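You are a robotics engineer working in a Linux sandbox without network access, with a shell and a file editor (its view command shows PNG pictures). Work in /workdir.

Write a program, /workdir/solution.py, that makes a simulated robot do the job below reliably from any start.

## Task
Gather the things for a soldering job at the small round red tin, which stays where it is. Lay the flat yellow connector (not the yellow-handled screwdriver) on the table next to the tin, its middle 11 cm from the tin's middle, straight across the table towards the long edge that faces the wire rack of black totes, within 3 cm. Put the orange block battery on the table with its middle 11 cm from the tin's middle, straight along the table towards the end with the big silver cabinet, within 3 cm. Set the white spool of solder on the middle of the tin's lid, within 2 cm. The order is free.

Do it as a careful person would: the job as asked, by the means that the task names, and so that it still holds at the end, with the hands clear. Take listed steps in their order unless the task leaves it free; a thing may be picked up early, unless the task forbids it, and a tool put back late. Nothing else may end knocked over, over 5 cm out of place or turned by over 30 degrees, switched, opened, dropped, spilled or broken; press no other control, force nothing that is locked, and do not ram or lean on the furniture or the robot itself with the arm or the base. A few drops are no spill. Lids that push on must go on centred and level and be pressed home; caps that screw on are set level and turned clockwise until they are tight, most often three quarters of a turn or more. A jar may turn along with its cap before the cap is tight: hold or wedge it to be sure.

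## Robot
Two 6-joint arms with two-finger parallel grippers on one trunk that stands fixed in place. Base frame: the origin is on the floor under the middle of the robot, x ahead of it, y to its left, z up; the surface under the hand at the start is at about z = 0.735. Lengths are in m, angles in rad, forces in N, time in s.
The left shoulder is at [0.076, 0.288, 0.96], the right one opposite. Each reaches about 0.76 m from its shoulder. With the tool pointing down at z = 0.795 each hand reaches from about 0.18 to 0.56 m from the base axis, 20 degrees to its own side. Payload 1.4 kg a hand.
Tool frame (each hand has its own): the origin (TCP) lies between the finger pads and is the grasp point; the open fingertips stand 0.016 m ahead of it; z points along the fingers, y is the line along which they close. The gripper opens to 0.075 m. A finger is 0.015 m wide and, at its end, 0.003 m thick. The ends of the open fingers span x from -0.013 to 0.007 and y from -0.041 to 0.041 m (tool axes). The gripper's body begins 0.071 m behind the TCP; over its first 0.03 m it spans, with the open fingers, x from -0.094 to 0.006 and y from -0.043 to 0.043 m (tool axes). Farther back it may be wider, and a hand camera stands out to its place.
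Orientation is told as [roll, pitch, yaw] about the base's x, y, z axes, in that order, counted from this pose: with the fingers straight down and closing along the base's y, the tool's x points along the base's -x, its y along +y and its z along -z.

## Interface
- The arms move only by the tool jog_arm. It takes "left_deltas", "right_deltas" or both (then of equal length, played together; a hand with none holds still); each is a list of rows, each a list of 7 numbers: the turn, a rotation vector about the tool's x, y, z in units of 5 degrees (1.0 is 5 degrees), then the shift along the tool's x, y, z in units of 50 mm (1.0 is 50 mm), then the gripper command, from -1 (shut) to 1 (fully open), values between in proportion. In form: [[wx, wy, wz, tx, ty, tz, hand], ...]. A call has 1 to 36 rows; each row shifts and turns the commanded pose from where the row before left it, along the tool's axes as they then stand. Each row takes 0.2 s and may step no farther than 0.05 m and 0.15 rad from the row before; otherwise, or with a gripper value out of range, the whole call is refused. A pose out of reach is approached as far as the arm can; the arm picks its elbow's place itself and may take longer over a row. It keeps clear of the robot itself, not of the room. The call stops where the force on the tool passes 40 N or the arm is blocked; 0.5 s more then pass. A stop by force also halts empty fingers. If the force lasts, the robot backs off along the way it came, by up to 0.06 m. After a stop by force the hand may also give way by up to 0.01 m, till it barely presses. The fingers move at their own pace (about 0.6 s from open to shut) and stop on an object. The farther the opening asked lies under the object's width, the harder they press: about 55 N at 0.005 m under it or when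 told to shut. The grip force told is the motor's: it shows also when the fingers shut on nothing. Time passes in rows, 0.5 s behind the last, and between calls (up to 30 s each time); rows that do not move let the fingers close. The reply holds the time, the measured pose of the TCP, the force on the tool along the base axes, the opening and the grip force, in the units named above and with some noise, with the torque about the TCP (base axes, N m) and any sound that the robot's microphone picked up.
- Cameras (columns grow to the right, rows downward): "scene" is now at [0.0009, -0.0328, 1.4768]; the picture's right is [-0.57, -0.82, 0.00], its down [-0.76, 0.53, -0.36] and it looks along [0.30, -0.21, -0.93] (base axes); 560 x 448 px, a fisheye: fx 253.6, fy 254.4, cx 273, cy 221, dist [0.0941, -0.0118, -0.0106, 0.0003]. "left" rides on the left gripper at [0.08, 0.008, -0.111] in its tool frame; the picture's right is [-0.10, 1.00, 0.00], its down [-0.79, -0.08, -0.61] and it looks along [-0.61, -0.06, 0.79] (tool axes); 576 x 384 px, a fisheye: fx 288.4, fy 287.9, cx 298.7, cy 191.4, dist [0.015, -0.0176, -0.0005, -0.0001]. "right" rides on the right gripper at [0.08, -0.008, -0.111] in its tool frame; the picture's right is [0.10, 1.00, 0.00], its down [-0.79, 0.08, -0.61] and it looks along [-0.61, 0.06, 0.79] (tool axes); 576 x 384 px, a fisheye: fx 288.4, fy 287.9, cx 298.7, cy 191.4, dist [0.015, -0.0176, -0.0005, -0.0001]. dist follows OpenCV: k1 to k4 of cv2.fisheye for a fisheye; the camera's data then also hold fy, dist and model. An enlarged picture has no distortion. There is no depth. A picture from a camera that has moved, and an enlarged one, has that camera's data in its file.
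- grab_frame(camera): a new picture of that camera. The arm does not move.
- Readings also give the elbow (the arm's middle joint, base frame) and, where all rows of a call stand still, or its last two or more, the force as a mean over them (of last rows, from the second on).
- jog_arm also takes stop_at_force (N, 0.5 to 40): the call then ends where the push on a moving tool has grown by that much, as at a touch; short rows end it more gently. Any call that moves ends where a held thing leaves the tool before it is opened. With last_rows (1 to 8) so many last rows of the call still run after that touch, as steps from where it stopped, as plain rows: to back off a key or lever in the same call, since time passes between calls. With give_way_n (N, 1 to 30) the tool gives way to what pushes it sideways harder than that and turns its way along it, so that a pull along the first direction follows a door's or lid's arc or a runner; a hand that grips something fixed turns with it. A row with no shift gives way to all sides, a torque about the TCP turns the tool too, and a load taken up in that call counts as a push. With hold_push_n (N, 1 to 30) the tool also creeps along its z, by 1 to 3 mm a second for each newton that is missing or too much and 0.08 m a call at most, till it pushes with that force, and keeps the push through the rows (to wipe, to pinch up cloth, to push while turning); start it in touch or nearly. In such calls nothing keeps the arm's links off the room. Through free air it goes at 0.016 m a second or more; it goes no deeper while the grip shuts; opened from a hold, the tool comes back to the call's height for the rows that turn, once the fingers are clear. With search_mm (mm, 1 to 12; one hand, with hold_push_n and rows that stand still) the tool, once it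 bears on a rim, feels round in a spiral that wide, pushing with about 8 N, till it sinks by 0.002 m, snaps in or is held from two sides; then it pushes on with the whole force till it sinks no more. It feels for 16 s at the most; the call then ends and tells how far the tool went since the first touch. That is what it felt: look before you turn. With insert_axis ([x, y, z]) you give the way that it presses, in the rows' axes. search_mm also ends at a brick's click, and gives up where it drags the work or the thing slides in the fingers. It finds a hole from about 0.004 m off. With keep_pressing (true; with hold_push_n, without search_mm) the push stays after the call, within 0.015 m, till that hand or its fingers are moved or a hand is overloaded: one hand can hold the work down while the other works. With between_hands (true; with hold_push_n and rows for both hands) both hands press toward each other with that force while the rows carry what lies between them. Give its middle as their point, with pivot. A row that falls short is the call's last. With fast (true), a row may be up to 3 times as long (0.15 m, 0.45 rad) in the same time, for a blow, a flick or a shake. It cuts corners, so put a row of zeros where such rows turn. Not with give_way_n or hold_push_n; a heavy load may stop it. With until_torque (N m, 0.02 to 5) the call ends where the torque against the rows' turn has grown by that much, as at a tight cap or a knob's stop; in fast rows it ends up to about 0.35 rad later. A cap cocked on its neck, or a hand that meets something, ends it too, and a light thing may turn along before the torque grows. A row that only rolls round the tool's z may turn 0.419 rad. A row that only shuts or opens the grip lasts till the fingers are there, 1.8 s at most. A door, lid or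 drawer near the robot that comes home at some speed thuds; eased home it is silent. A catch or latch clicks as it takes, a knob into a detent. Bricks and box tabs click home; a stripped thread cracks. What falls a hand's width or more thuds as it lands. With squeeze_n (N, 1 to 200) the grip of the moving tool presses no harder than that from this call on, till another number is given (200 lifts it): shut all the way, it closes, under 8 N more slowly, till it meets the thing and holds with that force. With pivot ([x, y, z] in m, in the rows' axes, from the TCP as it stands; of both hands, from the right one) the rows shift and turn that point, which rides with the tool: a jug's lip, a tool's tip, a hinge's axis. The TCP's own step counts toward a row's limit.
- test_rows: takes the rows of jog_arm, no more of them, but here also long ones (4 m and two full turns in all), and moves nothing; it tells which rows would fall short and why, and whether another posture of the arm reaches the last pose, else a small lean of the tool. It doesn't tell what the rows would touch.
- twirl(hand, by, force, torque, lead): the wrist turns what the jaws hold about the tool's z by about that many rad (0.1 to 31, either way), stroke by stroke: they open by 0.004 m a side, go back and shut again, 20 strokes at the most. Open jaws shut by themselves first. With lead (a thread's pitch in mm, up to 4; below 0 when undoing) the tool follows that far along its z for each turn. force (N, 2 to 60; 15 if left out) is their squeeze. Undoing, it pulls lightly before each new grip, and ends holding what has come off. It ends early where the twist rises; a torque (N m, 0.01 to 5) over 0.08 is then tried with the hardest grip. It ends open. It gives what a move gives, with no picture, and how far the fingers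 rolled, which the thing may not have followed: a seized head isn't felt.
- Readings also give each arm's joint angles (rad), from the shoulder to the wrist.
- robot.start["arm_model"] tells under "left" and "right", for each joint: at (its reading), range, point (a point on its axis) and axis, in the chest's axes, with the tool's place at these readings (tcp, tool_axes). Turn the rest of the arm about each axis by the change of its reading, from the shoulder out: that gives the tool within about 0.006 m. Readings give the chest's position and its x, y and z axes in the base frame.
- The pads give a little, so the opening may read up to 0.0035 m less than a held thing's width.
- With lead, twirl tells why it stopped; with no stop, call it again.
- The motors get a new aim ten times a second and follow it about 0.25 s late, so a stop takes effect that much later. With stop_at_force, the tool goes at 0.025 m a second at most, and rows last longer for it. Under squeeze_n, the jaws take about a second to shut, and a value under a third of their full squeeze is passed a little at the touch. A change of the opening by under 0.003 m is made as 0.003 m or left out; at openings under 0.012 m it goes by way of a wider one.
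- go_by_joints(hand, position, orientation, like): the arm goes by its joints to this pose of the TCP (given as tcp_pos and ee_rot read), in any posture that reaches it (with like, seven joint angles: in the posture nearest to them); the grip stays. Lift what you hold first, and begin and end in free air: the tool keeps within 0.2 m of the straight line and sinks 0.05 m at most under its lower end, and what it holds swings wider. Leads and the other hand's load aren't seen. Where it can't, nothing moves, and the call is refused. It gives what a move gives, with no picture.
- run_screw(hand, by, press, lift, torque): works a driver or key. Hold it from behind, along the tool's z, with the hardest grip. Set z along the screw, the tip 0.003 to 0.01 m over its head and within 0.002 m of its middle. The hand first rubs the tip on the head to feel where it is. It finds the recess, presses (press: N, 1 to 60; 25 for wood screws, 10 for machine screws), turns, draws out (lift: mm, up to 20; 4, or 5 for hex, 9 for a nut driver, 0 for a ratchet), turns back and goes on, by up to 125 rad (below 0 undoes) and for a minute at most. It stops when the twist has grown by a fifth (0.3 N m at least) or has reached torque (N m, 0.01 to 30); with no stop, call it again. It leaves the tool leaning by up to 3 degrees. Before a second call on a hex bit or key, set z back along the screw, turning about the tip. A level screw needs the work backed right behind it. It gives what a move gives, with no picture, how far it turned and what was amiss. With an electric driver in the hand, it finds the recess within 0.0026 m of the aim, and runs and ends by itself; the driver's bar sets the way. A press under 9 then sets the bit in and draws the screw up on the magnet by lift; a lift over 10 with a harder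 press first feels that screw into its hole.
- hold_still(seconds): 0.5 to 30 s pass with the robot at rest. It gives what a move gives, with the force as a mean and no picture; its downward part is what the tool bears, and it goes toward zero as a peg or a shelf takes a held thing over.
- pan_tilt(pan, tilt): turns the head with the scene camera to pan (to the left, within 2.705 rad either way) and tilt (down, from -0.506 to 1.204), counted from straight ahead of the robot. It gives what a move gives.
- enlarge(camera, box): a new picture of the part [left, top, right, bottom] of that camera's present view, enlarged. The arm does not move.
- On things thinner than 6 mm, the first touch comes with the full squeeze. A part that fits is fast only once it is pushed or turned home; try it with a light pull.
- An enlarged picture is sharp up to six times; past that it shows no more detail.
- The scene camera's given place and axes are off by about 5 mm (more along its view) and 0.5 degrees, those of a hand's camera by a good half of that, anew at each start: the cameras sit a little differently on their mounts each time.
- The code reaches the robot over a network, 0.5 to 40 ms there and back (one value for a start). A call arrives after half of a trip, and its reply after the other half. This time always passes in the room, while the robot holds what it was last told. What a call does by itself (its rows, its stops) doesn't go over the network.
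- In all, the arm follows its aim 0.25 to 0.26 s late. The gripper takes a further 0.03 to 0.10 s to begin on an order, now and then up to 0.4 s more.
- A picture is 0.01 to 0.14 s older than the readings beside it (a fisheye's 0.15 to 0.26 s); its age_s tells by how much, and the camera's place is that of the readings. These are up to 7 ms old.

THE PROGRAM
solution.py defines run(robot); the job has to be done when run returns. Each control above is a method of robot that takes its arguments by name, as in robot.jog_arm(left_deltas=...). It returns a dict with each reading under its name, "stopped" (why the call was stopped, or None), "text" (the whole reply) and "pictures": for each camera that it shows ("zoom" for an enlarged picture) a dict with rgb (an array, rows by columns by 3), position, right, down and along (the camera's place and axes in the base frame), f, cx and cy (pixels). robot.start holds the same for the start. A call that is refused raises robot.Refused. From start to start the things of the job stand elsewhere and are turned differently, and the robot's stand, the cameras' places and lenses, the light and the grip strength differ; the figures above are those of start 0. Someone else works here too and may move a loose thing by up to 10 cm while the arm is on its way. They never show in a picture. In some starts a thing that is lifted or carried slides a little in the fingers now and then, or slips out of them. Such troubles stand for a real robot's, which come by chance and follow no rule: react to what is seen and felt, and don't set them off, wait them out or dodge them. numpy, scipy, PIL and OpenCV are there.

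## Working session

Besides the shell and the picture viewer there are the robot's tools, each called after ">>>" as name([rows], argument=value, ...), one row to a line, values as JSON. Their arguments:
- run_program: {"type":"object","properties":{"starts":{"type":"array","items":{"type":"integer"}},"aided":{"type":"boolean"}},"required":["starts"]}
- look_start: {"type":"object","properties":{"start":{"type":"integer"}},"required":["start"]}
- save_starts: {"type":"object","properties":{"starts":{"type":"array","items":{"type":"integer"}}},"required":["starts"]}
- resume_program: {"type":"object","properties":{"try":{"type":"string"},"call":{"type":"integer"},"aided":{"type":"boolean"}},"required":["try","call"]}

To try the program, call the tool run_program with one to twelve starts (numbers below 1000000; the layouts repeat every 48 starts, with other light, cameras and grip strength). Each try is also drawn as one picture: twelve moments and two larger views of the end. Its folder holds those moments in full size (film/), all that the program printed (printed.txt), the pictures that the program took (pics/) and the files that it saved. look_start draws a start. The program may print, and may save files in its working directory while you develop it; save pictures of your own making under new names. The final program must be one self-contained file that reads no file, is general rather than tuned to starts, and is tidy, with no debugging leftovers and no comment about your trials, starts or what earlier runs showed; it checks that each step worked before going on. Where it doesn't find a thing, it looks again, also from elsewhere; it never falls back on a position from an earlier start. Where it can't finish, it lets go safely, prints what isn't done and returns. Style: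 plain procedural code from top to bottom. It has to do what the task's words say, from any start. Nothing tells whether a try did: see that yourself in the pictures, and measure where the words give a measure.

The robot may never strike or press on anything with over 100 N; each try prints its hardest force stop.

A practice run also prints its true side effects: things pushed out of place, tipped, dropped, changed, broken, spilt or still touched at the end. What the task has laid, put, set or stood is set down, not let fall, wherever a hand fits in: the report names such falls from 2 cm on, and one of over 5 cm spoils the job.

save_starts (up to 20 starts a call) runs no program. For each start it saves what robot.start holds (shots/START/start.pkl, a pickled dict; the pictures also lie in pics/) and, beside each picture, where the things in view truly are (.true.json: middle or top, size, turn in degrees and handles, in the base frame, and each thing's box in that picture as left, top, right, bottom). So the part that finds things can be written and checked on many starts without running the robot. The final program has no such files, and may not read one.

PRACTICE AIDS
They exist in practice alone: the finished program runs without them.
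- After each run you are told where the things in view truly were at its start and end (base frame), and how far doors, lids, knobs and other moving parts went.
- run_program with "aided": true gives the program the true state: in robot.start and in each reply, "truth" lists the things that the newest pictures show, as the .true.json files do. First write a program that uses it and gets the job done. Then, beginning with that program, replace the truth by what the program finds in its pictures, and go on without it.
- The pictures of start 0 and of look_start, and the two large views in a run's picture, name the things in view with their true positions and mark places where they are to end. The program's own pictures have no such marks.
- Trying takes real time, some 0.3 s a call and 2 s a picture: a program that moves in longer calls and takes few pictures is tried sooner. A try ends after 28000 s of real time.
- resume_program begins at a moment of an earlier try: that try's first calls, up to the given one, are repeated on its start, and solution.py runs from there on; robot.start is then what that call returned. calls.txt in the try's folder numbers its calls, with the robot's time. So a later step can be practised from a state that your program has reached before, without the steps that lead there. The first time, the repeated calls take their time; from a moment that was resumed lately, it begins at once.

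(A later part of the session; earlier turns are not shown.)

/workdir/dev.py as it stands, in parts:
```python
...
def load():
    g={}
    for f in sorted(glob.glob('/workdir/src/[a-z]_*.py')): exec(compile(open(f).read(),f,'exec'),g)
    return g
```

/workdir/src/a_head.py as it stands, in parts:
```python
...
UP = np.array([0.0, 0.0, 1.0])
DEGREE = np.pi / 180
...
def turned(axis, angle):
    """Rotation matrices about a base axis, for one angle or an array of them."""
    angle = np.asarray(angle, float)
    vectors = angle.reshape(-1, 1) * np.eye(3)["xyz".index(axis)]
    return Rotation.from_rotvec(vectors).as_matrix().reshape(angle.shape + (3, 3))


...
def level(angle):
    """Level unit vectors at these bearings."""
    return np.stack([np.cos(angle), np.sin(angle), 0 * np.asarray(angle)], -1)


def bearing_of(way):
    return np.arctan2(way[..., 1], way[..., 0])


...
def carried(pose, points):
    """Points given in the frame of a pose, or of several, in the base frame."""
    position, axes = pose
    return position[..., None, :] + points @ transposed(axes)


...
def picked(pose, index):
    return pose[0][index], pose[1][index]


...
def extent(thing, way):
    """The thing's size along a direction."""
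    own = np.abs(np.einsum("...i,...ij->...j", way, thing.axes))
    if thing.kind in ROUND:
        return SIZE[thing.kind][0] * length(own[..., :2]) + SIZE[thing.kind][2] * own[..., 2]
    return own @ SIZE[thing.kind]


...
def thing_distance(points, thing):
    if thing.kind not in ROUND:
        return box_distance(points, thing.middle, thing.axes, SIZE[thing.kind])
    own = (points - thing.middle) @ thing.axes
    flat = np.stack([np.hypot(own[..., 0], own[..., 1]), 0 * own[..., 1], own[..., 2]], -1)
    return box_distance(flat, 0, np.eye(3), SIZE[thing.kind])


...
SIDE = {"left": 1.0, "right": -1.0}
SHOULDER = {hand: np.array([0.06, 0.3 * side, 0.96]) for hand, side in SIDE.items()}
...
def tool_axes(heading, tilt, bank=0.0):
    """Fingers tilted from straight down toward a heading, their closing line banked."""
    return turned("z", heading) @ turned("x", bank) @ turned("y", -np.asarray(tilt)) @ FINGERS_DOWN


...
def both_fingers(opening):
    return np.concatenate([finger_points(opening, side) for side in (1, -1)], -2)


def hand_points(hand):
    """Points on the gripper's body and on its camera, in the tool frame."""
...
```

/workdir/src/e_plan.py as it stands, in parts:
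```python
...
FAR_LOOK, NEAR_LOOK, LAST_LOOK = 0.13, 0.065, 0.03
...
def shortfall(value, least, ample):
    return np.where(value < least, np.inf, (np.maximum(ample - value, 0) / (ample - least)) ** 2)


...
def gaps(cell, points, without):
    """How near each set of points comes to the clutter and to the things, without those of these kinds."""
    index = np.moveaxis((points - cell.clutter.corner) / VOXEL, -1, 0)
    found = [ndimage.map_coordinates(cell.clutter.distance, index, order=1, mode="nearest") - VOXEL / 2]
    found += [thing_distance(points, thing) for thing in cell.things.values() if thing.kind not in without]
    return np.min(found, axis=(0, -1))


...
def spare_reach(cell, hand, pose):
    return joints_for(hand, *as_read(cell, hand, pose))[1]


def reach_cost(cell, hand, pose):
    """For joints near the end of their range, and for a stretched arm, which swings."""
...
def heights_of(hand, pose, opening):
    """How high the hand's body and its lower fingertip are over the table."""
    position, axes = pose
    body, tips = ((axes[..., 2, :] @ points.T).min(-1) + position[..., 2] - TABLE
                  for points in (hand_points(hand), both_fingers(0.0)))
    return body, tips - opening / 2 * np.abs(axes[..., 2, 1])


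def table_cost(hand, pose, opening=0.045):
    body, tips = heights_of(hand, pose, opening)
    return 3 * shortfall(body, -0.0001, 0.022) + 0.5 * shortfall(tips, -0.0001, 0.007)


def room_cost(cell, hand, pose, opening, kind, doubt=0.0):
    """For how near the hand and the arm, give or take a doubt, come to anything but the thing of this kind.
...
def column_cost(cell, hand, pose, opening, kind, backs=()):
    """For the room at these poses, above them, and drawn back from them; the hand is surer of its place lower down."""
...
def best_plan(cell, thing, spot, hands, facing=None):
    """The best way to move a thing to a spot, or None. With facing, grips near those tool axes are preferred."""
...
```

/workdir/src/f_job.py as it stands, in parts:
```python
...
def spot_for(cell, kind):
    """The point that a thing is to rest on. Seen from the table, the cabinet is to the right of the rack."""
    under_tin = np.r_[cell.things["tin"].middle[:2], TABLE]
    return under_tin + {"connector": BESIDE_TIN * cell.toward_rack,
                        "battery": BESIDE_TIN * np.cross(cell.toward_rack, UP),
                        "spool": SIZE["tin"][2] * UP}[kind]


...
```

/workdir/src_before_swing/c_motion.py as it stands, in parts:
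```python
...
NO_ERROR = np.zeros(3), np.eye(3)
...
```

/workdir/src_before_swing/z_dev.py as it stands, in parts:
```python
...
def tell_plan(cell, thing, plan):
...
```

View /workdir/pics/a.jpg

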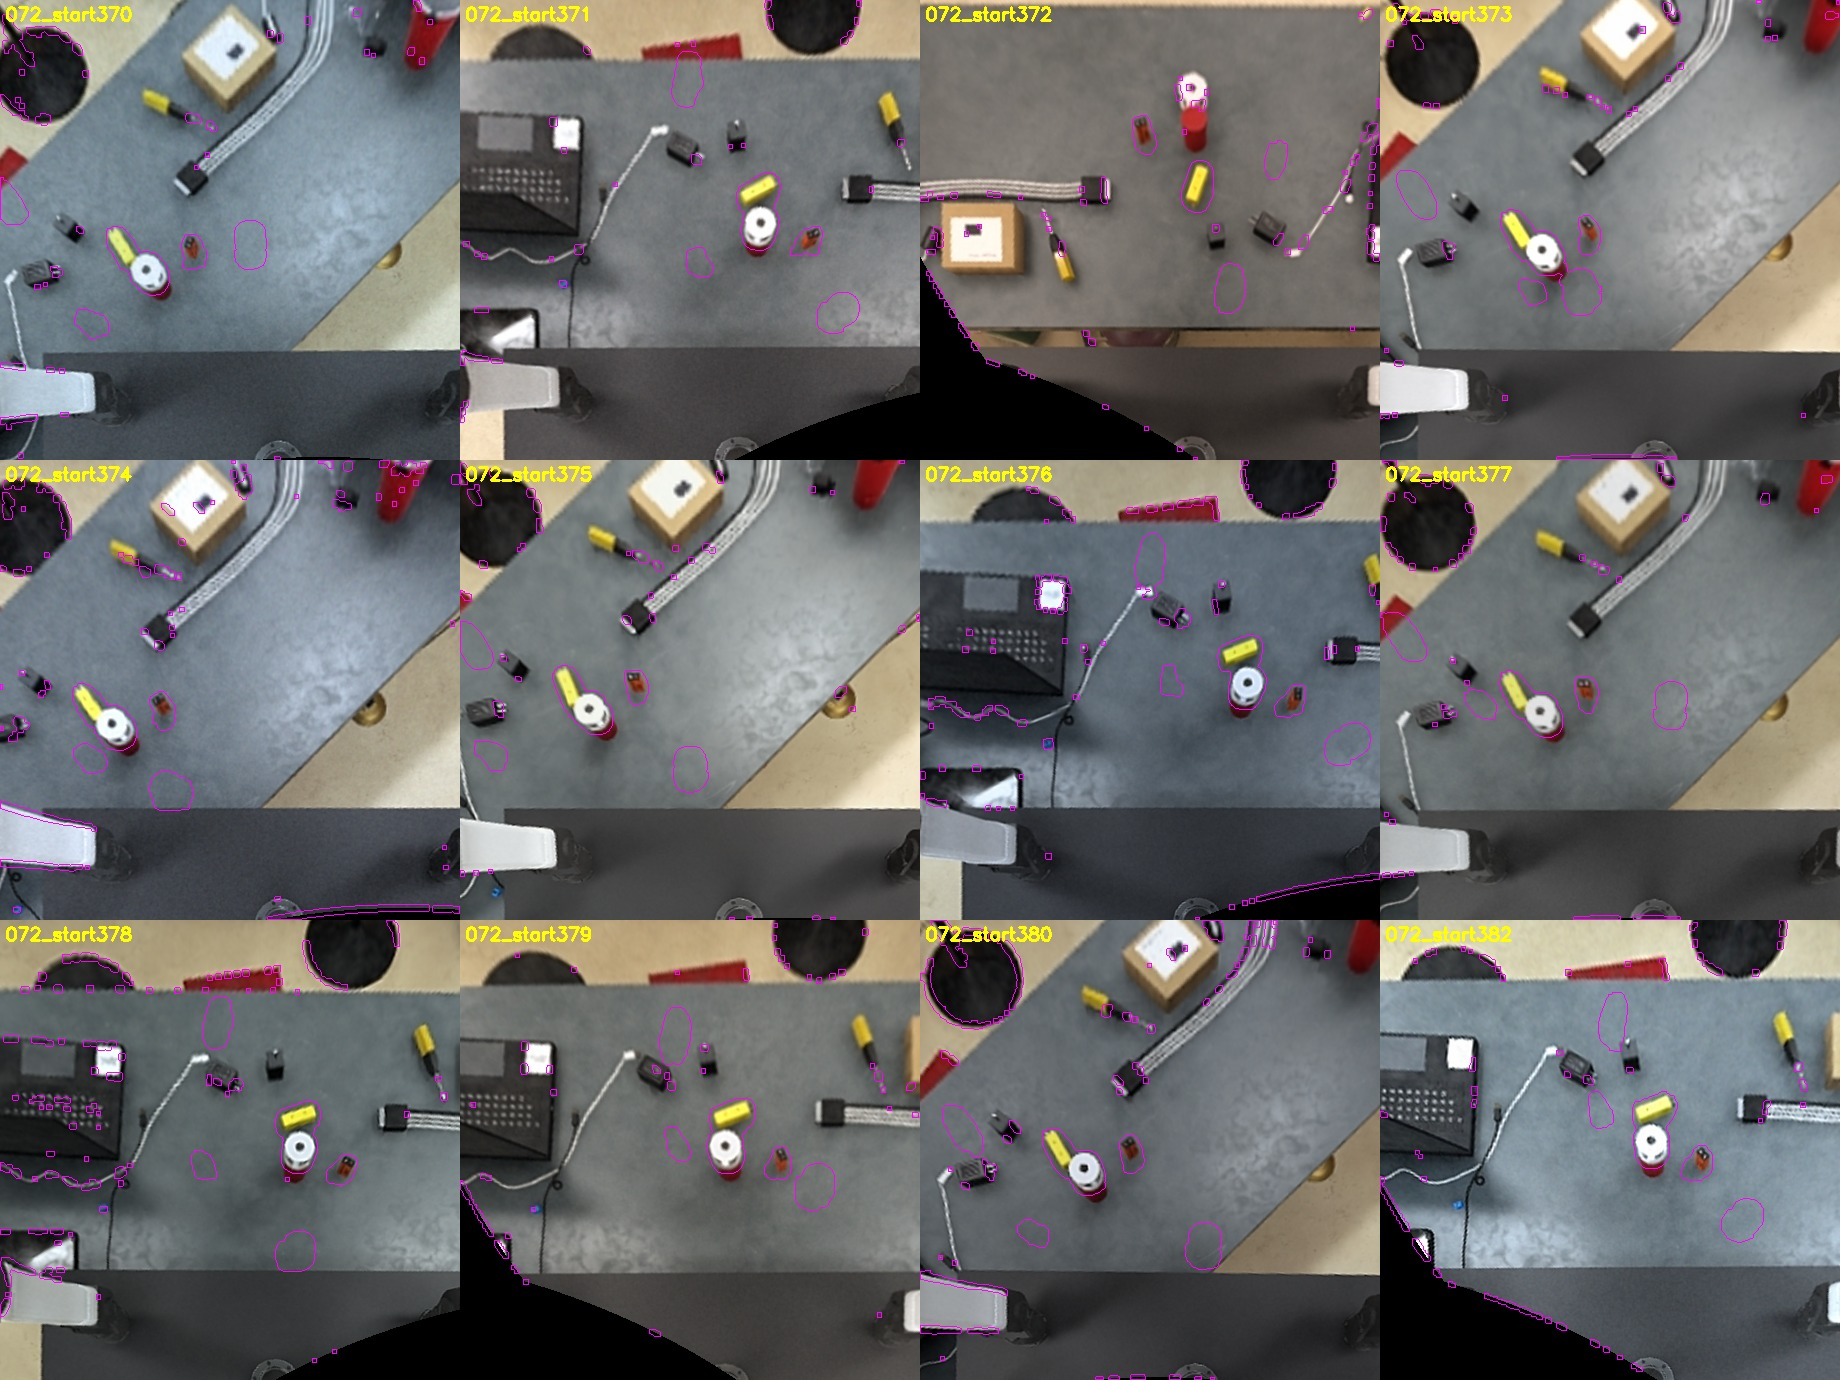

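View /workdir/runs/072_start372/film.png

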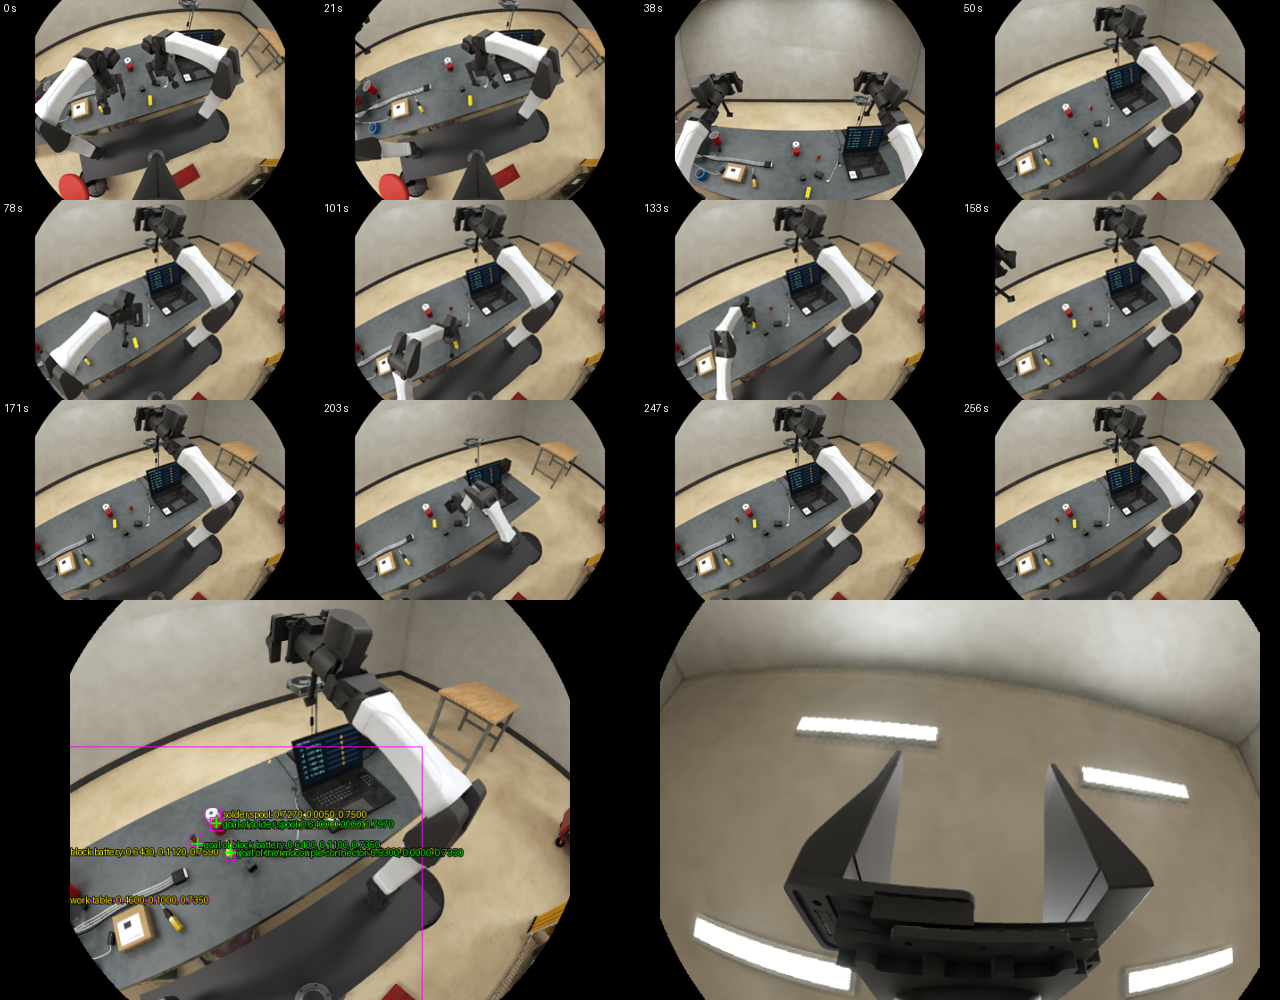

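```bash
cd /workdir && for r in runs/032_start132 runs/034_start132 runs/035_start132 runs/033* runs/036*; do echo "== $r"; head -40 $r/printed.txt; done; cat dev.py | head -40; cat build.py; sed -n 1,170p src/z_dev.py
```

```text
== runs/032_start132
Stopped: there is no safe way to move the spool.
Not done: spool.
== runs/034_start132
solution.py:1571: RuntimeWarning: invalid value encountered in multiply
  cost = cost + column_cost(cell, hand, pose, 0.0 * cost, kind, np.linspace(0.02, FAR_LOOK, 6))
left cost nan skew -30.0 tilt 30.0 roll -105.0 slide 0.3 spare -0.10810054647444145
right cost nan skew -30.0 tilt 30.0 roll -105.0 slide 0.3 spare -0.09949135636071837
True
True [  6.6 -13.1  -9.7]
above [625.5  30.7 798.6] (array([727.,   5., 750.]), -162.0, 0)
True
touch [625.6  30.5 785.5] (array([727.,   5., 750.]), -162.0, 0) [0.3, -0.3, 0.9]
press [626.2  29.5 779.7] (array([727.,   5., 750.]), -162.0, 0) [-0.2, -0.5, 1.5]
drag [618.1  36.9 760.9] (array([727.,   5., 750.]), -162.0, 0) [7.9, -3.2, -1.8]
drag [614.9  45.2 760.6] (array([727.,   5., 750.]), -162.0, 0) [-2.1, -0.1, -1.0]
drag [613.9  53.4 762.1] (array([727.,   5., 750.]), -162.0, 0) [10.3, -3.2, -1.6]
drag [612.3  60.9 762. ] (array([727.,   5., 750.]), -162.0, 0) [7.2, -2.3, -2.1]
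drag [610.   68.2 762. ] (array([727.,   5., 750.]), -162.0, 0) [7.4, -1.2, -1.2]
end (array([727.,   5., 750.]), -162.0, 0)
Not done: connector, battery, spool.
== runs/035_start132
left cost 2.1540520062898643 skew -10.0 tilt 65.0 roll -75.0 slide 0.6 spare 0.017605180493337202
right cost 2.4825103681994665 skew 20.0 tilt 65.0 roll 75.0 slide 0.6 spare 0.00762053882508551
True
True [ 11.5 -15.8  -9.1]
above [711.8   4.  792.5] (array([727.,   5., 750.]), -162.0, 0)
True
touch [711.9   2.7 774.9] (array([727.,   5., 750.]), -162.0, 0) [1.9, 0.7, -0.9]
press [714.9   1.5 772.8] (array([728.,   4., 750.]), -162.0, 0) [-6.7, 2.3, 4.4]
drag [715.4   5.  772.7] (array([728.,   4., 750.]), -162.0, 0) [5.4, -2.1, -1.1]
drag [711.8  10.2 772.7] (array([727.,   5., 750.]), -163.0, 0) [6.0, -2.1, -1.2]
drag [709.6  16.2 772.2] (array([726.,   7., 750.]), -165.0, 0) [4.6, -2.1, -0.3]
drag [707.3  24.  772.2] (array([724.,  10., 750.]), -167.0, 0) [5.6, -2.5, -1.3]
drag [705.5  32.9 772.2] (array([722.,  13., 750.]), -169.0, 0) [5.8, -1.8, -1.2]
end (array([722.,  13., 750.]), -169.0, 0)
Not done: connector, battery, spool.
== runs/033_start117
Setback: the connector is not in the fingers.
Stopped: there is no safe way to move the connector.
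Not done: connector.
== runs/033_start133
Setback: the spool is not where it was.
The connector, the battery and the spool are in place.
== runs/033_start134
The connector, the battery and the spool are in place.
== runs/033_start135
The connector, the battery and the spool are in place.
== runs/033_start136
The connector, the battery and the spool are in place.
== runs/033_start137
Setback: the spool is not where it was.
The connector, the battery and the spool are in place.
== runs/033_start138
The connector, the battery and the spool are in place.
== runs/033_start139
Setback: stopped in row 7 (left hand): the held thing left the tool; the commanded pose is now the measured one.
Setback: the spool is not where it was.
Setback: stopped in row 6 (left hand): the held thing left the tool; the commanded pose is now the measured one.
The connector, the battery and the spool are in place.
== runs/033_start140
The connector, the battery and the spool are in place.
== runs/033_start142
The connector, the battery and the spool are in place.
== runs/033_start143
Setback: the connector is not in the fingers.
Stopped: there is no safe way to move the connector.
Not done: connector.
== runs/033_start172
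Setback: stopped in row 4 (right hand): the held thing left the tool; the commanded pose is now the measured one.
Setback: stopped in row 7 (left hand): the held thing left the tool; the commanded pose is now the measured one.
Setback: stopped in row 1 (right hand): the held thing left the tool; the commanded pose is now the measured one.
The connector, the battery and the spool are in place.
== runs/036_start41
0 0 0 0.008 hand [-0.6  0.4  0.1] thing [0. 0. 0.] -59.0 z 751.1027313678144 [-3.6, -2.3, 5.0]
30 0 0 0.008 hand [-5.7 -4.5 -0.6] thing [-6. -2.  0.] -59.0 z 772.8116334229098 [5.1, 2.9, 1.3]
45 0 0 0.008 hand [19.9 11.8  0.3] thing [0. 0. 0.] -59.0 z 770.8437037405167 [-2.7, -2.4, 2.1]
45 0 0.008 0.008 hand [-11.7  -6.9  -0.3] thing [0. 0. 0.] -59.0 z 771.0925292612981 [3.1, 1.9, 1.4]
45 90 0 0.008 hand [19.6 10.3  0.4] thing [6. 2. 0.] -58.0 z 766.4986932700504 [-3.9, -1.8, 1.8]
45 0 0 0.02 hand [-13.7  -6.7  -0.3] thing [0. 0. 0.] -58.0 z 770.2799483083876 [2.6, 1.4, 2.2]
45 20 0 0.008 hand [20.1 10.8  0.3] thing [0. 0. 0.] -58.0 z 769.9828205187442 [-3.7, -3.2, 3.6]
Not done: connector, battery, spool.
import glob
def load():
    g={}
    for f in sorted(glob.glob('/workdir/src/[a-z]_*.py')): exec(compile(open(f).read(),f,'exec'),g)
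    return g
import glob,sys,re
mode=sys.argv[1] if len(sys.argv)>1 else 'dev'
src=''.join(open(f).read() for f in sorted(glob.glob('/workdir/src/[a-y]_*.py')))
if mode=='final':
    src=''.join(l for l in src.splitlines(True) if not l.rstrip().endswith('#dev'))
else:
    for f in sys.argv[2:]: src+='\n\n'+open(f).read()
    src+=open('/workdir/src/z_dev.py').read()
compile(src,'solution.py','exec')
open('/workdir/solution.py','w').write(src); print(len(src.splitlines()),'lines')


# ---- development only
import pickle, time, traceback
np.set_printoptions(precision=1, suppress=True, linewidth=200)
NAME = {'tin': 'flux tin lid', 'spool': 'solder spool', 'battery': 'block battery', 'connector': 'thermocouple connector'}
TRUTH = {}
NOTES = []
VERBOSE = 0
SHOWN = [0]
LOG = []


def say(*a, level=0):
    line = f"[{len(LOG)}] " + ' '.join(str(np.array(x) if isinstance(x, list) and x and isinstance(x[0], float) else x) for x in a)
    NOTES.append(line)
    if level <= VERBOSE - 1:
        print(line)


def describe(cell, thing):
    o = f"{thing.middle * 1000} yaw {bearing_of(thing.axes[:, 0] if upright(thing) else thing.axes[:, 2]) / DEGREE:.0f} {'' if upright(thing) else 'LYING'}"
    t = TRUTH.get(NAME[thing.kind])
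    if t:
        o += f" err {(thing.middle - t['centre'])[:2] * 1000} trueyaw {t['yaw']}"
    return o


def show(name, rgb, *masks):
    im = rgb.copy()
    for m, c in zip(masks, [(255, 0, 255), (0, 0, 255), (0, 255, 0)]):
        im[m] = 0.5 * im[m] + 0.5 * np.array(c)
    SHOWN[0] += 1
    cv2.imwrite(f'dbg_{SHOWN[0]:02d}_{name}.jpg', im[..., ::-1])


def show_heights(h):
    im = cv2.applyColorMap(np.clip(h / 0.08 * 255, 0, 255).astype(np.uint8), cv2.COLORMAP_TURBO)[::-1, ::-1, ::-1]
    show('heights', cv2.resize(im, None, fx=3, fy=3, interpolation=cv2.INTER_NEAREST))


UNITS = np.array([1000] * 3 + [1 / DEGREE] * 3 + [1000, 1000, 1 / DEGREE])
FITS = []


def tell_pose(pose):
    p, R = pose
    head = np.arctan2(-R[0, 1], R[1, 1]); z = turned('z', -head) @ R[:, 2]
    return f"{p * 1000} head {head / DEGREE:.0f} tilt {np.arctan2(z[0], np.hypot(z[1], z[2])) / DEGREE:.0f} bank {np.arcsin(R[2, 1]) / DEGREE:.0f}"


def tell_plan(cell, thing, plan):
    pose = pose_on(thing, plan.hold); h = plan.hand
    g = [gaps(cell, carried(pose, pts), [thing.kind]) for pts in (hand_points(h), both_fingers(plan.opening))]
    low = carried(pose, hand_points(h))[:, 2].min() - TABLE
    pad = (pose[0] + pose[1] @ PAD - thing.middle) @ thing.axes
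    return (f"{h} cost {plan.cost:.1f} (place {plan.note[0]:.1f}) {tell_pose(pose)} pad {pad * 1000} open {plan.opening * 1000:.0f} gaps {np.array(g + [low]) * 1000}"
            f" spare {joints_for(h, *as_read(cell, h, pose))[1] * 1000:.0f} -> {tell_pose(plan.note[1])}")


def true_height(thing):
    t = TRUTH.get(NAME[thing.kind])
    return f"dz {(thing.middle[2] - t['centre'][2]) * 1000:.1f} tilt {np.arccos(min(1, abs(thing.axes[2, 2]))) / DEGREE:.0f} truetilt {t.get('tilt')}" if t else ''


def draw_fit(sights):
    for ol, th in sights:
        sc = match(ol, th); key = (len(LOG), th.kind)
        if FITS and FITS[-1][0] == key:
            if FITS[-1][1] >= sc:
                continue
            FITS.pop()
        im = ol.camera['rgb'].copy(); im[ol.hidden] = im[ol.hidden] * .7 + np.array([0, 0, 70])
        for part in shape_of(th):
            cv2.polylines(im, [cv2.convexHull(to_pixels(ol.camera, part).round().astype(np.int32))], True, (255, 0, 255), 1)
        for p in to_pixels(ol.camera, ol.camera['position'] + ol.rim):
            cv2.circle(im, tuple(map(int, p.round())), 2, (0, 255, 0), -1)
        im = cv2.resize(im, (320, 320), interpolation=cv2.INTER_AREA)
        cv2.putText(im, f'{len(LOG)} {sc:.2f}', (5, 20), 0, .6, (255, 255, 0), 2)
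        FITS.append((key, sc, im))


SIGHTS = []


def keep_sight(camera, thing, hidden, within, pose):
    c = {k: v for k, v in camera.items() if k != 'rgb'}
    SIGHTS.append((len(LOG), c, cv2.imencode('.png', camera['rgb'])[1], vars(thing).copy(), np.packbits(hidden), within, pose, dict(TRUTH)))


def save_fits():
    pickle.dump(SIGHTS, open('sights.pkl', 'wb'))
    if FITS:
        o = np.zeros((320 * ((len(FITS) + 5) // 6), 320 * 6, 3), np.uint8)
        for k, f in enumerate(FITS):
            o[k // 6 * 320:k // 6 * 320 + 320, k % 6 * 320:k % 6 * 320 + 320] = f[2]
        cv2.imwrite('fits.jpg', o[..., ::-1])


class Log:
    def __init__(s, robot):
        s.r = robot; s.start = robot.start; s.Refused = robot.Refused
        s.keep('start', {}, robot.start)

    def keep(s, n, k, r):
        for t in r.get('truth', []) or []:
            TRUTH[t['name']] = t
        r = dict(r); r['pictures'] = {c: {a: b for a, b in p.items() if a != 'rgb'} for c, p in (r.get('pictures') or {}).items()}
        LOG.append((n, k, r))

    def __getattr__(s, n):
        f = getattr(s.r, n)

        def g(**k):
            r = f(**k); s.keep(n, k, r)
            return r
        return g


plain_run = globals().get('run')


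def run(robot):
    try:
        plain_run(Log(robot))
    except Exception:
        NOTES.append(traceback.format_exc()); print(traceback.format_exc()[-900:])
    finally:
        save_fits()
        pickle.dump(LOG, open('log.pkl', 'wb'))
        open('notes.txt', 'w').write('\n'.join(NOTES) + '\n')


def truths():
    return ' '.join(f"{k[:4]} {np.array(TRUTH[n]['centre']) * 1000} {TRUTH[n]['yaw']}" for k, n in NAME.items() if n in TRUTH and k in ('connector', 'spool'))
```

```bash
cd /workdir && cat > t100.py <<'E'
import dev, numpy as np, pickle, glob
from types import SimpleNamespace
G=dev.load(); globals().update(G)
np.set_printoptions(precision=1,suppress=True,linewidth=200)
d=pickle.load(open('runs/035_start132/cell.pkl','rb'))
cell=SimpleNamespace(**d)
print({k:v.middle*1000 for k,v in cell.things.items()}, cell.error)
cell.error={h:NO_ERROR for h in SIDE}; cell.usual_error=dict(cell.error); cell.failed=[]
cell.things['tin'].middle[:2]=[.64,0]
for dy in (0,.01,.02,.03,.04,.05):
    o=f'{dy:.2f}'
    for dx in (.01,0,-.01,-.02):
        cell.things['spool'].middle[:2]=[.727+dx,.005+dy]
        p=best_plan(cell,cell.things['spool'],spot_for(cell,'spool'),['left'])
        o+=f'  {p.cost:6.1f}' if p else '    none'
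    print(o)
E
python t100.py; ls runs/035_start132
```

```text
{'tin': array([647.5, -15.4, 764.5]), 'spool': array([735.8, -10.7, 750.5]), 'battery': array([ 600.8, -193. ,  759. ]), 'connector': array([321.3, -88.2, 746. ])} {'left': (array([0., 0., 0.]), array([[1., 0., 0.],
       [0., 1., 0.],
       [0., 0., 1.]])), 'right': (array([0., 0., 0.]), array([[1., 0., 0.],
       [0., 1., 0.],
       [0., 0., 1.]]))}
0.00    none    none    none    none
0.01    none    none    none    none
0.02    none    none    none    none
0.03    18.9    none    15.1    none
0.04    11.8    10.0     9.9    11.8
0.05     9.6     5.8     5.4     5.9
calls.txt
cell.pkl
dbg_01_edge.jpg
dbg_02_bare.jpg
dbg_03_heights.jpg
film
film.png
fits.jpg
log.pkl
notes.txt
pics
printed.txt
sights.pkl
solution.py
```

```bash
cd /workdir && cat > t101.py <<'E'
import dev, numpy as np, pickle, glob, time
from types import SimpleNamespace
G=dev.load(); globals().update(G)
np.set_printoptions(precision=1,suppress=True,linewidth=200)
d=pickle.load(open('runs/035_start132/cell.pkl','rb'))
cell=SimpleNamespace(**d)
cell.error={h:NO_ERROR for h in SIDE}; cell.usual_error=dict(cell.error); cell.failed=[]
cell.things['tin'].middle[:2]=[.64,0]
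cell.things['spool'].middle[:2]=[.727,.005]
import sys
if sys.argv[1:]:
    cell.things['battery'].middle[:2]=[.64,.11]; cell.things['connector'].middle[:2]=[.53,0]
thing=cell.things['spool']
TIP=np.array([0,0,.016])
for stroke in (.03,.05):
  for hand in SIDE:
    for wd in range(-120,121,15):
        way=level(wd*DEGREE)
        ahead=bearing_of(thing.middle-SHOULDER[hand])
        skew,tilt,roll,rise=(v.ravel() for v in np.meshgrid(range(-40,41,5),range(0,86,5),range(-120,121,10),[0,.005]))
        axes=tool_axes(ahead+skew*DEGREE,tilt*DEGREE)@turned('z',roll*DEGREE)
        pos=thing.middle-(extent(thing,way)/2+.014)*way+rise[:,None]*UP-axes@TIP
        poses=[(pos+s*way,axes) for s in np.linspace(0,stroke+.01,4)]
        cost=np.max([reach_cost(cell,hand,p) for p in poses],0)+table_cost(hand,poses[0],0)
        k=np.flatnonzero(np.isfinite(cost))
        if not len(k): continue
        poses=[picked(p,k) for p in poses]; cost=cost[k]
        td=thing_distance(carried(poses[0],both_fingers(0.)),thing).min(-1)
        cost=cost+shortfall(td,.005,.008)
        cost=cost+np.max([room_cost(cell,hand,p,0.,'spool') for p in poses],0)+column_cost(cell,hand,poses[0],0.,'spool',np.linspace(NEAR_LOOK+.02,FAR_LOOK,3))
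        i=cost.argmin()
        if np.isfinite(cost[i]):
            g=[[gaps(cell,carried(picked(p,i),pts),['spool']) for p in poses] for pts in (hand_points(hand),both_fingers(0.))]
            print(stroke,hand,wd,f'cost {cost[i]:.1f}',skew[k][i],tilt[k][i],roll[k][i],rise[k][i],'spare',np.array([spare_reach(cell,hand,picked(p,i)) for p in poses])*1000,np.array(g).ravel()*1000,'low',np.array(heights_of(hand,picked(poses[0],i),0))*1000)
E
python t101.py; echo; python t101.py placed
```

```text
0.03 left -120 cost 2.9 -5 65 -70 0.005 spare [ 8.8 12.3 15.5 18.4] [20.2 21.8 25.4 13.6 52.4 40.3 28.8 17.7] low [15.5 16.4]
0.03 left -105 cost 1.3 -10 65 -90 0.005 spare [14.4 14.9 15.1 15. ] [31.4 28.8 28.6 21.5 61.3 48.7 36.1 23.5] low [15.5 17.8]
0.03 left -90 cost 1.3 -10 65 -90 0.005 spare [25.4 22.5 19.2 15.7] [40.1 35.1 32.3 21.1 56.4 45.4 34.3 23.1] low [15.5 17.8]
0.03 left -75 cost 1.3 -10 60 -90 0.005 spare [29.3 23.  16.5  9.8] [48.1 39.9 29.8 20.6 48.9 40.1 31.4 22.6] low [22.9 17.9]
0.03 left -60 cost 1.4 -10 60 -90 0.005 spare [38.3 29.2 19.8 10.4] [44.1 34.7 26.6 20.  39.6 33.8 27.8 21.9] low [22.9 17.9]
0.03 left -45 cost 1.4 -10 60 -90 0.005 spare [45.2 33.8 22.4 10.8] [36.3 28.6 22.9 19.3 29.  26.4 23.8 21.2] low [22.9 17.9]
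0.03 left -30 cost 1.5 -15 65 -90 0.005 spare [46.8 34.3 21.6  9. ] [32.7 27.5 24.1 24.1 19.9 22.  24.  26.2] low [15.5 17.8]
0.03 left -15 cost 3.6 -15 65 -90 0.005 spare [48.3 35.3 22.2  9.1] [23.4 20.  19.8 23.3  9.1 14.5 19.9 25.4] low [15.5 17.8]
0.03 left 0 cost 20.0 -20 70 -90 0.005 spare [40.5 28.  15.4  2.8] [17.7 17.9 21.8 28.5  2.1 11.3 20.6 29.8] low [ 8.  17.7]
0.03 right 15 cost 18.6 15 70 90 0.005 spare [47.9 35.  22.   9. ] [15.4 12.  12.3 16.3  1.7  7.2 12.8 18.3] low [ 8.  17.7]
0.03 right 30 cost 4.5 10 65 90 0.005 spare [52.  39.3 26.5 13.8] [19.9 13.2 10.4 11.   9.8 11.  12.  13.1] low [15.5 17.8]
0.03 right 45 cost 3.0 10 65 90 0.005 spare [47.9 36.5 25.  13.5] [28.3 20.1 14.6 11.8 21.  18.7 16.2 13.9] low [15.5 17.8]
0.03 right 60 cost 2.8 10 65 80 0.005 spare [39.7 30.5 21.1 11.5] [32.8 24.  16.8 11.8 28.4 23.1 20.1 14.7] low [15. 17.]
0.03 right 75 cost 2.7 10 65 80 0.005 spare [30.8 24.4 17.8 10.9] [39.3 29.2 20.2 12.6 37.6 29.9 23.8 15.3] low [15. 17.]
0.03 right 90 cost 2.6 10 65 80 0.005 spare [20.5 17.4 13.9 10.2] [39.1 33.7 23.1 13.2 45.5 35.6 26.8 15.8] low [15. 17.]
0.03 right 105 cost 2.5 10 65 80 0.005 spare [9.5 9.8 9.8 9.4] [28.6 26.9 25.3 13.7 51.5 40.4 28.8 16.2] low [15. 17.]
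0.03 right 120 cost 6.4 5 65 90 0.005 spare [ 8.3 11.7 14.8 17.6] [11.4 16.5 18.4  7.6 49.6 36.3 22.9  9.6] low [15.5 17.8]
0.05 left -120 cost 12.8 -10 70 -90 0.005 spare [ 7.5 13.1 18.1 22.4] [21.1 22.2 21.6  1.7 63.5 43.6 23.6  3.8] low [ 8.  17.7]
0.05 left -105 cost 5.0 -15 70 -90 0.005 spare [ 8.6  9.6 10.1  9.8] [39.9 32.8 27.3  9.  65.8 47.5 29.4 11.1] low [ 8.  17.7]
0.05 left -90 cost 5.7 -15 70 -90 0.005 spare [19.5 15.5 10.8  5.5] [49.  38.4 26.9 11.3 60.  44.4 28.9 13.3] low [ 8.  17.7]
0.05 left -75 cost 5.2 -10 70 -80 0.005 spare [38.9 29.6 19.7  9.3] [47.4 31.7 17.9  8.5 45.6 32.  21.6  9.8] low [ 7.6 16.9]
0.05 left -60 cost 5.0 -10 70 -90 0.005 spare [48.2 34.8 20.9  6.7] [45.3 31.  20.  11.2 39.6 30.8 21.9 13.2] low [ 8.  17.7]
0.05 left -45 cost 5.0 -5 65 -90 0.005 spare [59.3 42.2 24.8  7.3] [32.5 20.2 13.2  8.2 26.3 20.9 15.3  9.7] low [15.5 17.8]
0.05 left -30 cost 5.1 -5 70 -90 0.005 spare [66.7 47.8 28.9  9.9] [25.  15.6 12.4  8.  15.2 14.8 14.5 14.1] low [ 8.  17.7]
0.05 left -15 cost 11.8 -10 70 -90 0.005 spare [60.5 41.1 21.7  2.2] [20.2 15.1 17.7 11.3  6.7 13.2 19.7 26.2] low [ 8.  17.7]
0.05 right 30 cost 13.6 5 70 90 0.005 spare [62.9 43.9 24.9  5.8] [16.2  6.6  4.6  3.1  6.9  6.8  6.7  7.3] low [ 8.  17.7]
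0.05 right 45 cost 11.7 5 70 80 0.005 spare [58.5 41.3 24.   6.4] [21.1  9.1  5.   2.8 14.9 10.1  7.5  6.8] low [ 7.6 16.9]
0.05 right 60 cost 12.8 10 70 80 0.005 spare [44.3 30.5 16.3  1.9] [32.9 19.2 11.   6.  28.6 19.6 14.8  8.3] low [ 7.6 16.9]
0.05 right 75 cost 13.9 10 70 70 0.005 spare [35.3 25.7 15.4  4.7] [34.2 19.9  8.1  2.  34.  20.6 12.3  4.1] low [ 8.2 16.2]
0.05 right 90 cost 18.4 15 75 70 0.005 spare [18.6 14.3  9.2  3.6] [42.9 26.8 11.6  1.6 45.7 28.9 13.5  4.7] low [ 0.2 11.9]
0.05 right 105 cost 13.4 15 70 80 0.005 spare [4.8 5.6 5.6 5.1] [39.1 33.6 17.8  2.5 54.7 37.4 21.7  4.2] low [ 7.6 16.9]

0.03 left -120 cost 10.9 5 55 -80 0.005 spare [ 4.   6.9  9.5 11.8] [ 7.   9.1  9.   6.5 33.5 32.3 21.3  9.2] low [29.7 17.4]
0.03 left -105 cost 6.7 5 55 -70 0.005 spare [11.5 10.9 10.1  8.9] [ 7.7  9.9 12.3  7.9 21.4 32.5 20.2  9.7] low [30.2 16.8]
0.03 left -90 cost 13.4 -5 60 -30 0.005 spare [17.9 14.   9.9  5.5] [11.3  6.5  6.5  3.5 18.3 17.2 10.   5.9] low [ 2.4 15.5]
0.03 left -75 cost 14.5 -15 60 40 0.005 spare [36.8 29.2 21.5 13.5] [ 7.4 14.3  2.7  0.9 12.9  8.3  3.7  3.7] low [17.9 15.5]
0.03 left -60 cost 15.0 -15 60 40 0.005 spare [45.1 34.9 24.5 14.1] [11.  14.8  3.   0.8  7.1  4.2  1.9  3.7] low [17.9 15.5]
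0.03 left -45 cost 11.8 -25 60 30 0.005 spare [39.3 27.5 15.7  3.7] [ 9.8 15.2 10.6 10.6  7.4  8.4  7.  10. ] low [ 9.4 15.5]
0.03 left -30 cost 16.5 0 55 -60 0.005 spare [43.6 30.6 17.5  4.4] [ 4.4  4.4  8.5  9.1  4.5  6.6 10.2 11.3] low [31.7 16.3]
0.03 right 15 cost 17.4 15 70 90 0.005 spare [47.9 35.  22.   9. ] [15.4 12.  12.3 16.3  1.7  7.2 12.8 18.3] low [ 8.  17.7]
0.03 right 30 cost 3.9 15 70 90 0.005 spare [46.5 34.1 21.5  8.9] [22.1 19.  16.5 17.1 12.4 14.6 17.  19.1] low [ 8.  17.7]
0.03 right 45 cost 2.8 10 65 90 0.005 spare [47.9 36.5 25.  13.5] [28.3 20.1 14.6 11.8 21.  18.7 16.2 13.9] low [15.5 17.8]
0.03 right 60 cost 2.6 10 65 90 0.005 spare [41.1 31.9 22.6 13.1] [31.4 26.3 18.5 12.5 31.8 26.  20.3 14.6] low [15.5 17.8]
0.03 right 75 cost 2.5 10 65 90 0.005 spare [32.2 25.9 19.3 12.5] [32.1 31.4 21.9 13.2 41.2 32.6 24.  15.3] low [15.5 17.8]
0.03 right 90 cost 2.4 10 65 90 0.005 spare [21.9 18.8 15.5 11.8] [35.2 33.3 24.7 13.7 48.7 37.7 26.7 15.8] low [15.5 17.8]
0.03 right 105 cost 2.4 10 65 90 0.005 spare [11.  11.3 11.3 11. ] [27.8 26.3 26.7 14.1 53.8 41.2 28.7 16.1] low [15.5 17.8]
0.03 right 120 cost 6.4 5 65 90 0.005 spare [ 8.3 11.7 14.8 17.6] [11.4 16.5 18.4  7.6 49.6 36.3 22.9  9.6] low [15.5 17.8]
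0.05 left -90 cost 17.4 -10 65 -70 0.005 spare [22.9 18.3 12.9  7. ] [ 2.7  2.7 10.2  5.1  7.  18.8 20.8  7. ] low [15.5 16.4]
0.05 right 30 cost 13.6 5 70 90 0.005 spare [62.9 43.9 24.9  5.8] [16.2  6.6  4.6  3.1  6.9  6.8  6.7  7.3] low [ 8.  17.7]
0.05 right 45 cost 13.8 5 70 90 0.005 spare [59.1 42.  24.7  7.2] [20.5 12.1  5.4  1.2 18.  12.7  7.4  2.9] low [ 8.  17.7]
0.05 right 60 cost 13.0 10 70 90 0.005 spare [44.7 31.  17.   2.6] [21.6 20.5 12.6  4.7 31.7 23.2 14.7  6. ] low [ 8.  17.7]
0.05 right 75 cost 14.3 10 70 80 0.005 spare [35.5 25.9 15.8  5.1] [17.   7.   7.1  1.8 37.5 24.8 15.5  4. ] low [ 7.6 16.9]
0.05 right 105 cost 13.0 15 70 80 0.005 spare [4.8 5.6 5.6 5.1] [31.8 15.7 10.   2.5 54.7 37.4 21.7  4.2] low [ 7.6 16.9]
```

```bash
cd /workdir && cat > t102.py <<'E'
import dev, numpy as np, pickle, glob, time
from types import SimpleNamespace
G=dev.load(); globals().update(G)
np.set_printoptions(precision=1,suppress=True,linewidth=200)
d=pickle.load(open('runs/035_start132/cell.pkl','rb'))
cell=SimpleNamespace(**d)
cell.error={h:NO_ERROR for h in SIDE}; cell.usual_error=dict(cell.error); cell.failed=[]
cell.things['tin'].middle[:2]=[.64,0]
thing=cell.things['spool']
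for xy in [(.727,-.035),(.727,-.045),(.72,-.045),(.735,-.045),(.727,-.055),(.735,-.055),(.715,-.055),(.727,-.065)]:
    thing.middle[:2]=xy
    t=time.time(); p=best_plan(cell,thing,spot_for(cell,'spool'),SIDE)
    if p: p.note=(0,p.grip)
    print(xy,f'{time.time()-t:.1f}s',tell_plan(cell,thing,p).split('->')[0] if p else None)
thing.middle[:2]=[.727,.005]
hand='left'
for stroke in (.05,.06,.07):
  for opening in (0,.04,.075):
    for wd in (-105,-90,-75):
        way=level(wd*DEGREE)
        ahead=bearing_of(thing.middle-SHOULDER[hand])
        skew,tilt,roll,rise=(v.ravel() for v in np.meshgrid(range(-40,41,5),range(40,90,3),range(-120,121,10),[0,.005,.009]))
        axes=tool_axes(ahead+skew*DEGREE,tilt*DEGREE)@turned('z',roll*DEGREE)
        tip=np.array([0,0,.016])-np.sign(axes[:,2,1])[:,None]*[0,opening/2,0]
        pos=thing.middle-(extent(thing,way)/2+.014)*way+rise[:,None]*UP-(axes@tip[...,None])[...,0]
        poses=[(pos+s*way,axes) for s in np.linspace(0,stroke+.009,4)]
        cost=np.max([reach_cost(cell,hand,p) for p in poses],0)+table_cost(hand,poses[0],opening)
        k=np.flatnonzero(np.isfinite(cost))
        if not len(k): continue
        poses=[picked(p,k) for p in poses]; cost=cost[k]
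        td=thing_distance(carried(poses[0],both_fingers(opening)),thing).min(-1)
        cost=cost+shortfall(td,.005,.008)
        cost=cost+np.max([room_cost(cell,hand,p,opening,'spool') for p in poses],0)+column_cost(cell,hand,poses[0],opening,'spool',np.linspace(NEAR_LOOK+.02,FAR_LOOK,3))
        i=cost.argmin()
        if np.isfinite(cost[i]):
            g=[[gaps(cell,carried(picked(p,i),pts),['spool']) for p in poses] for pts in (hand_points(hand),both_fingers(opening))]
            print(stroke,opening,wd,f'cost {cost[i]:.1f}',skew[k][i],tilt[k][i],roll[k][i],rise[k][i],'spare',np.array([spare_reach(cell,hand,picked(p,i)) for p in poses])*1000,np.array(g).ravel()*1000,'low',np.array(heights_of(hand,picked(poses[0],i),opening))*1000)
E
python t102.py
```

```text
(0.727, -0.035) 0.3s None
(0.727, -0.045) 0.6s right cost 13.2 (place 0.0) [720.8 -50.2 764.3] head 40 tilt 60 bank 0 pad [ 0.   0.  13.7] open 75 gaps [6.8 4.4 0. ] spare 5 
(0.72, -0.045) 0.6s right cost 13.4 (place 0.0) [713.8 -50.2 764.3] head 40 tilt 60 bank 0 pad [ 0.   0.  13.7] open 75 gaps [7.4 2.2 0. ] spare 12 
(0.735, -0.045) 0.4s right cost 17.6 (place 0.0) [721.  -56.7 764.3] head 40 tilt 60 bank 0 pad [-7.9 -6.4 13.7] open 75 gaps [ 2.3 10.8  0. ] spare 7 
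(0.727, -0.055) 0.7s right cost 11.9 (place 0.0) [711.2 -64.1 764.3] head 30 tilt 60 bank 0 pad [-8.9 -4.9 13.7] open 75 gaps [20.4  5.1  0. ] spare 26 
(0.735, -0.055) 0.5s right cost 11.3 (place 0.0) [728.  -59.  764.3] head 30 tilt 60 bank 0 pad [ 0.   0.  13.7] open 75 gaps [20.8  2.6  0. ] spare 8 
(0.715, -0.055) 1.1s right cost 13.3 (place 0.0) [699.3 -64.1 755.6] head 30 tilt 53 bank 0 pad [-8.9 -4.9  4. ] open 75 gaps [27.3  2.6 12.6] spare 16 
(0.727, -0.065) 0.7s right cost 6.6 (place 0.0) [720.  -69.  764.3] head 30 tilt 60 bank 0 pad [ 0.   0.  13.7] open 75 gaps [12.7 11.3  0. ] spare 19 
0.05 0 -105 cost 3.9 -15 70 -90 0.009 spare [ 9.5 10.5 10.9 10.7] [40.9 34.1 27.9  9.9 65.8 47.9 30.  12. ] low [12.  21.7]
0.05 0 -90 cost 4.2 -15 70 -90 0.009 spare [20.4 16.4 11.9  6.7] [49.8 39.5 27.5 12.1 60.  44.6 29.4 14.1] low [12.  21.7]
0.05 0 -75 cost 4.1 -10 67 -80 0.009 spare [37.3 28.  18.2  8. ] [48.8 33.3 19.6  9.2 45.7 33.6 23.1 10.6] low [16. 21.]
0.05 0.04 -105 cost 3.2 -15 76 -90 0.009 spare [11.3 12.3 12.6 12.4] [42.1 35.1 28.1  9.9 65.8 47.8 29.9 11.9] low [21.3 14.3]
0.05 0.04 -90 cost 2.9 -15 76 -90 0.009 spare [22.1 18.2 13.6  8.4] [51.3 40.7 27.7 12.  60.  44.7 29.4 14.1] low [21.3 14.3]
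0.05 0.04 -75 cost 3.1 -15 76 -70 0.009 spare [36.8 27.7 18.1  8. ] [48.1 32.9 19.   9.9 39.6 30.  22.5 17.4] low [20.8 14.4]
0.05 0.075 -105 cost 3.0 -20 76 -70 0.009 spare [8.6 9.5 9.7 9.3] [50.9 42.7 25.6  9.2 62.3 52.7 35.5 18.3] low [36.7 14.4]
0.05 0.075 -90 cost 2.7 -15 79 -90 0.009 spare [23.9 19.9 15.2 10. ] [52.3 41.6 27.8 12.  60.  44.7 29.3 14. ] low [33.7  9.7]
0.05 0.075 -75 cost 2.4 -15 79 -80 0.009 spare [37.8 28.8 19.2  9.2] [54.1 37.8 22.9 12.7 52.  40.3 28.7 17.2] low [32.8  9.3]
0.06 0 -105 cost 12.3 -15 67 -80 0.009 spare [6.4 7.5 7.7 7. ] [42.9 34.9 20.3  1.6 62.6 42.6 23.8  2.8] low [16. 21.]
0.06 0 -90 cost 10.0 -15 73 -80 0.009 spare [21.5 16.8 11.3  4.9] [55.3 38.4 19.4  5.2 56.7 38.4 22.6  6.4] low [ 6.6 18.4]
0.06 0 -75 cost 10.3 -10 73 -70 0.009 spare [41.7 30.8 19.3  7.1] [43.3 25.6 11.   3.3 42.5 26.1 14.6  5.4] low [ 7.5 19. ]
0.06 0.04 -105 cost 10.5 -20 79 -80 0.009 spare [3.8 5.2 5.8 5.5] [53.  42.7 23.8  3.9 63.8 44.8 27.5  9.2] low [15.9  9.3]
0.06 0.04 -90 cost 8.1 -15 76 -80 0.009 spare [24.1 19.2 13.5  6.9] [51.8 37.9 18.8  4.2 54.9 39.2 24.4  6.3] low [20.6 13.9]
0.06 0.04 -75 cost 8.2 -10 73 -70 0.009 spare [42.8 31.6 19.7  7.1] [43.3 25.6 11.   4.1 38.  27.2 19.   5.4] low [25.5 19. ]
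0.06 0.075 -105 cost 7.8 -20 79 -80 0.009 spare [6.5 7.8 8.2 7.7] [51.5 42.1 23.6  4.3 69.7 49.5 29.3  9.2] low [32.8  9.3]
0.06 0.075 -90 cost 7.1 -15 82 -90 0.009 spare [24.4 19.7 14.2  7.9] [53.4 41.6 22.3  5.1 60.  42.1 24.2  6.2] low [29.2  5.2]
0.06 0.075 -75 cost 5.9 -15 82 -80 0.009 spare [38.8 28.3 17.1  5.2] [54.4 35.1 18.2  7.7 52.  38.5 25.  11.5] low [28.3  4.8]
0.07 0.04 -75 cost 15.9 -10 76 -60 0.009 spare [47.3 34.2 20.2  5.4] [36.3 17.4  4.3  0.3 29.9 17.2 13.   2.6] low [ 6.4 15.9]
0.07 0.075 -90 cost 17.3 -20 79 -70 0.009 spare [22.1 16.5  9.7  1.9] [57.2 34.6 14.2  0.2 54.9 44.3 25.4  6.4] low [31.   9.9]
0.07 0.075 -75 cost 14.3 -15 82 -70 0.009 spare [43.1 30.7 17.3  3.2] [48.  26.3  9.9  1.  46.7 36.6 21.1  7.8] low [23.6  5.4]
```

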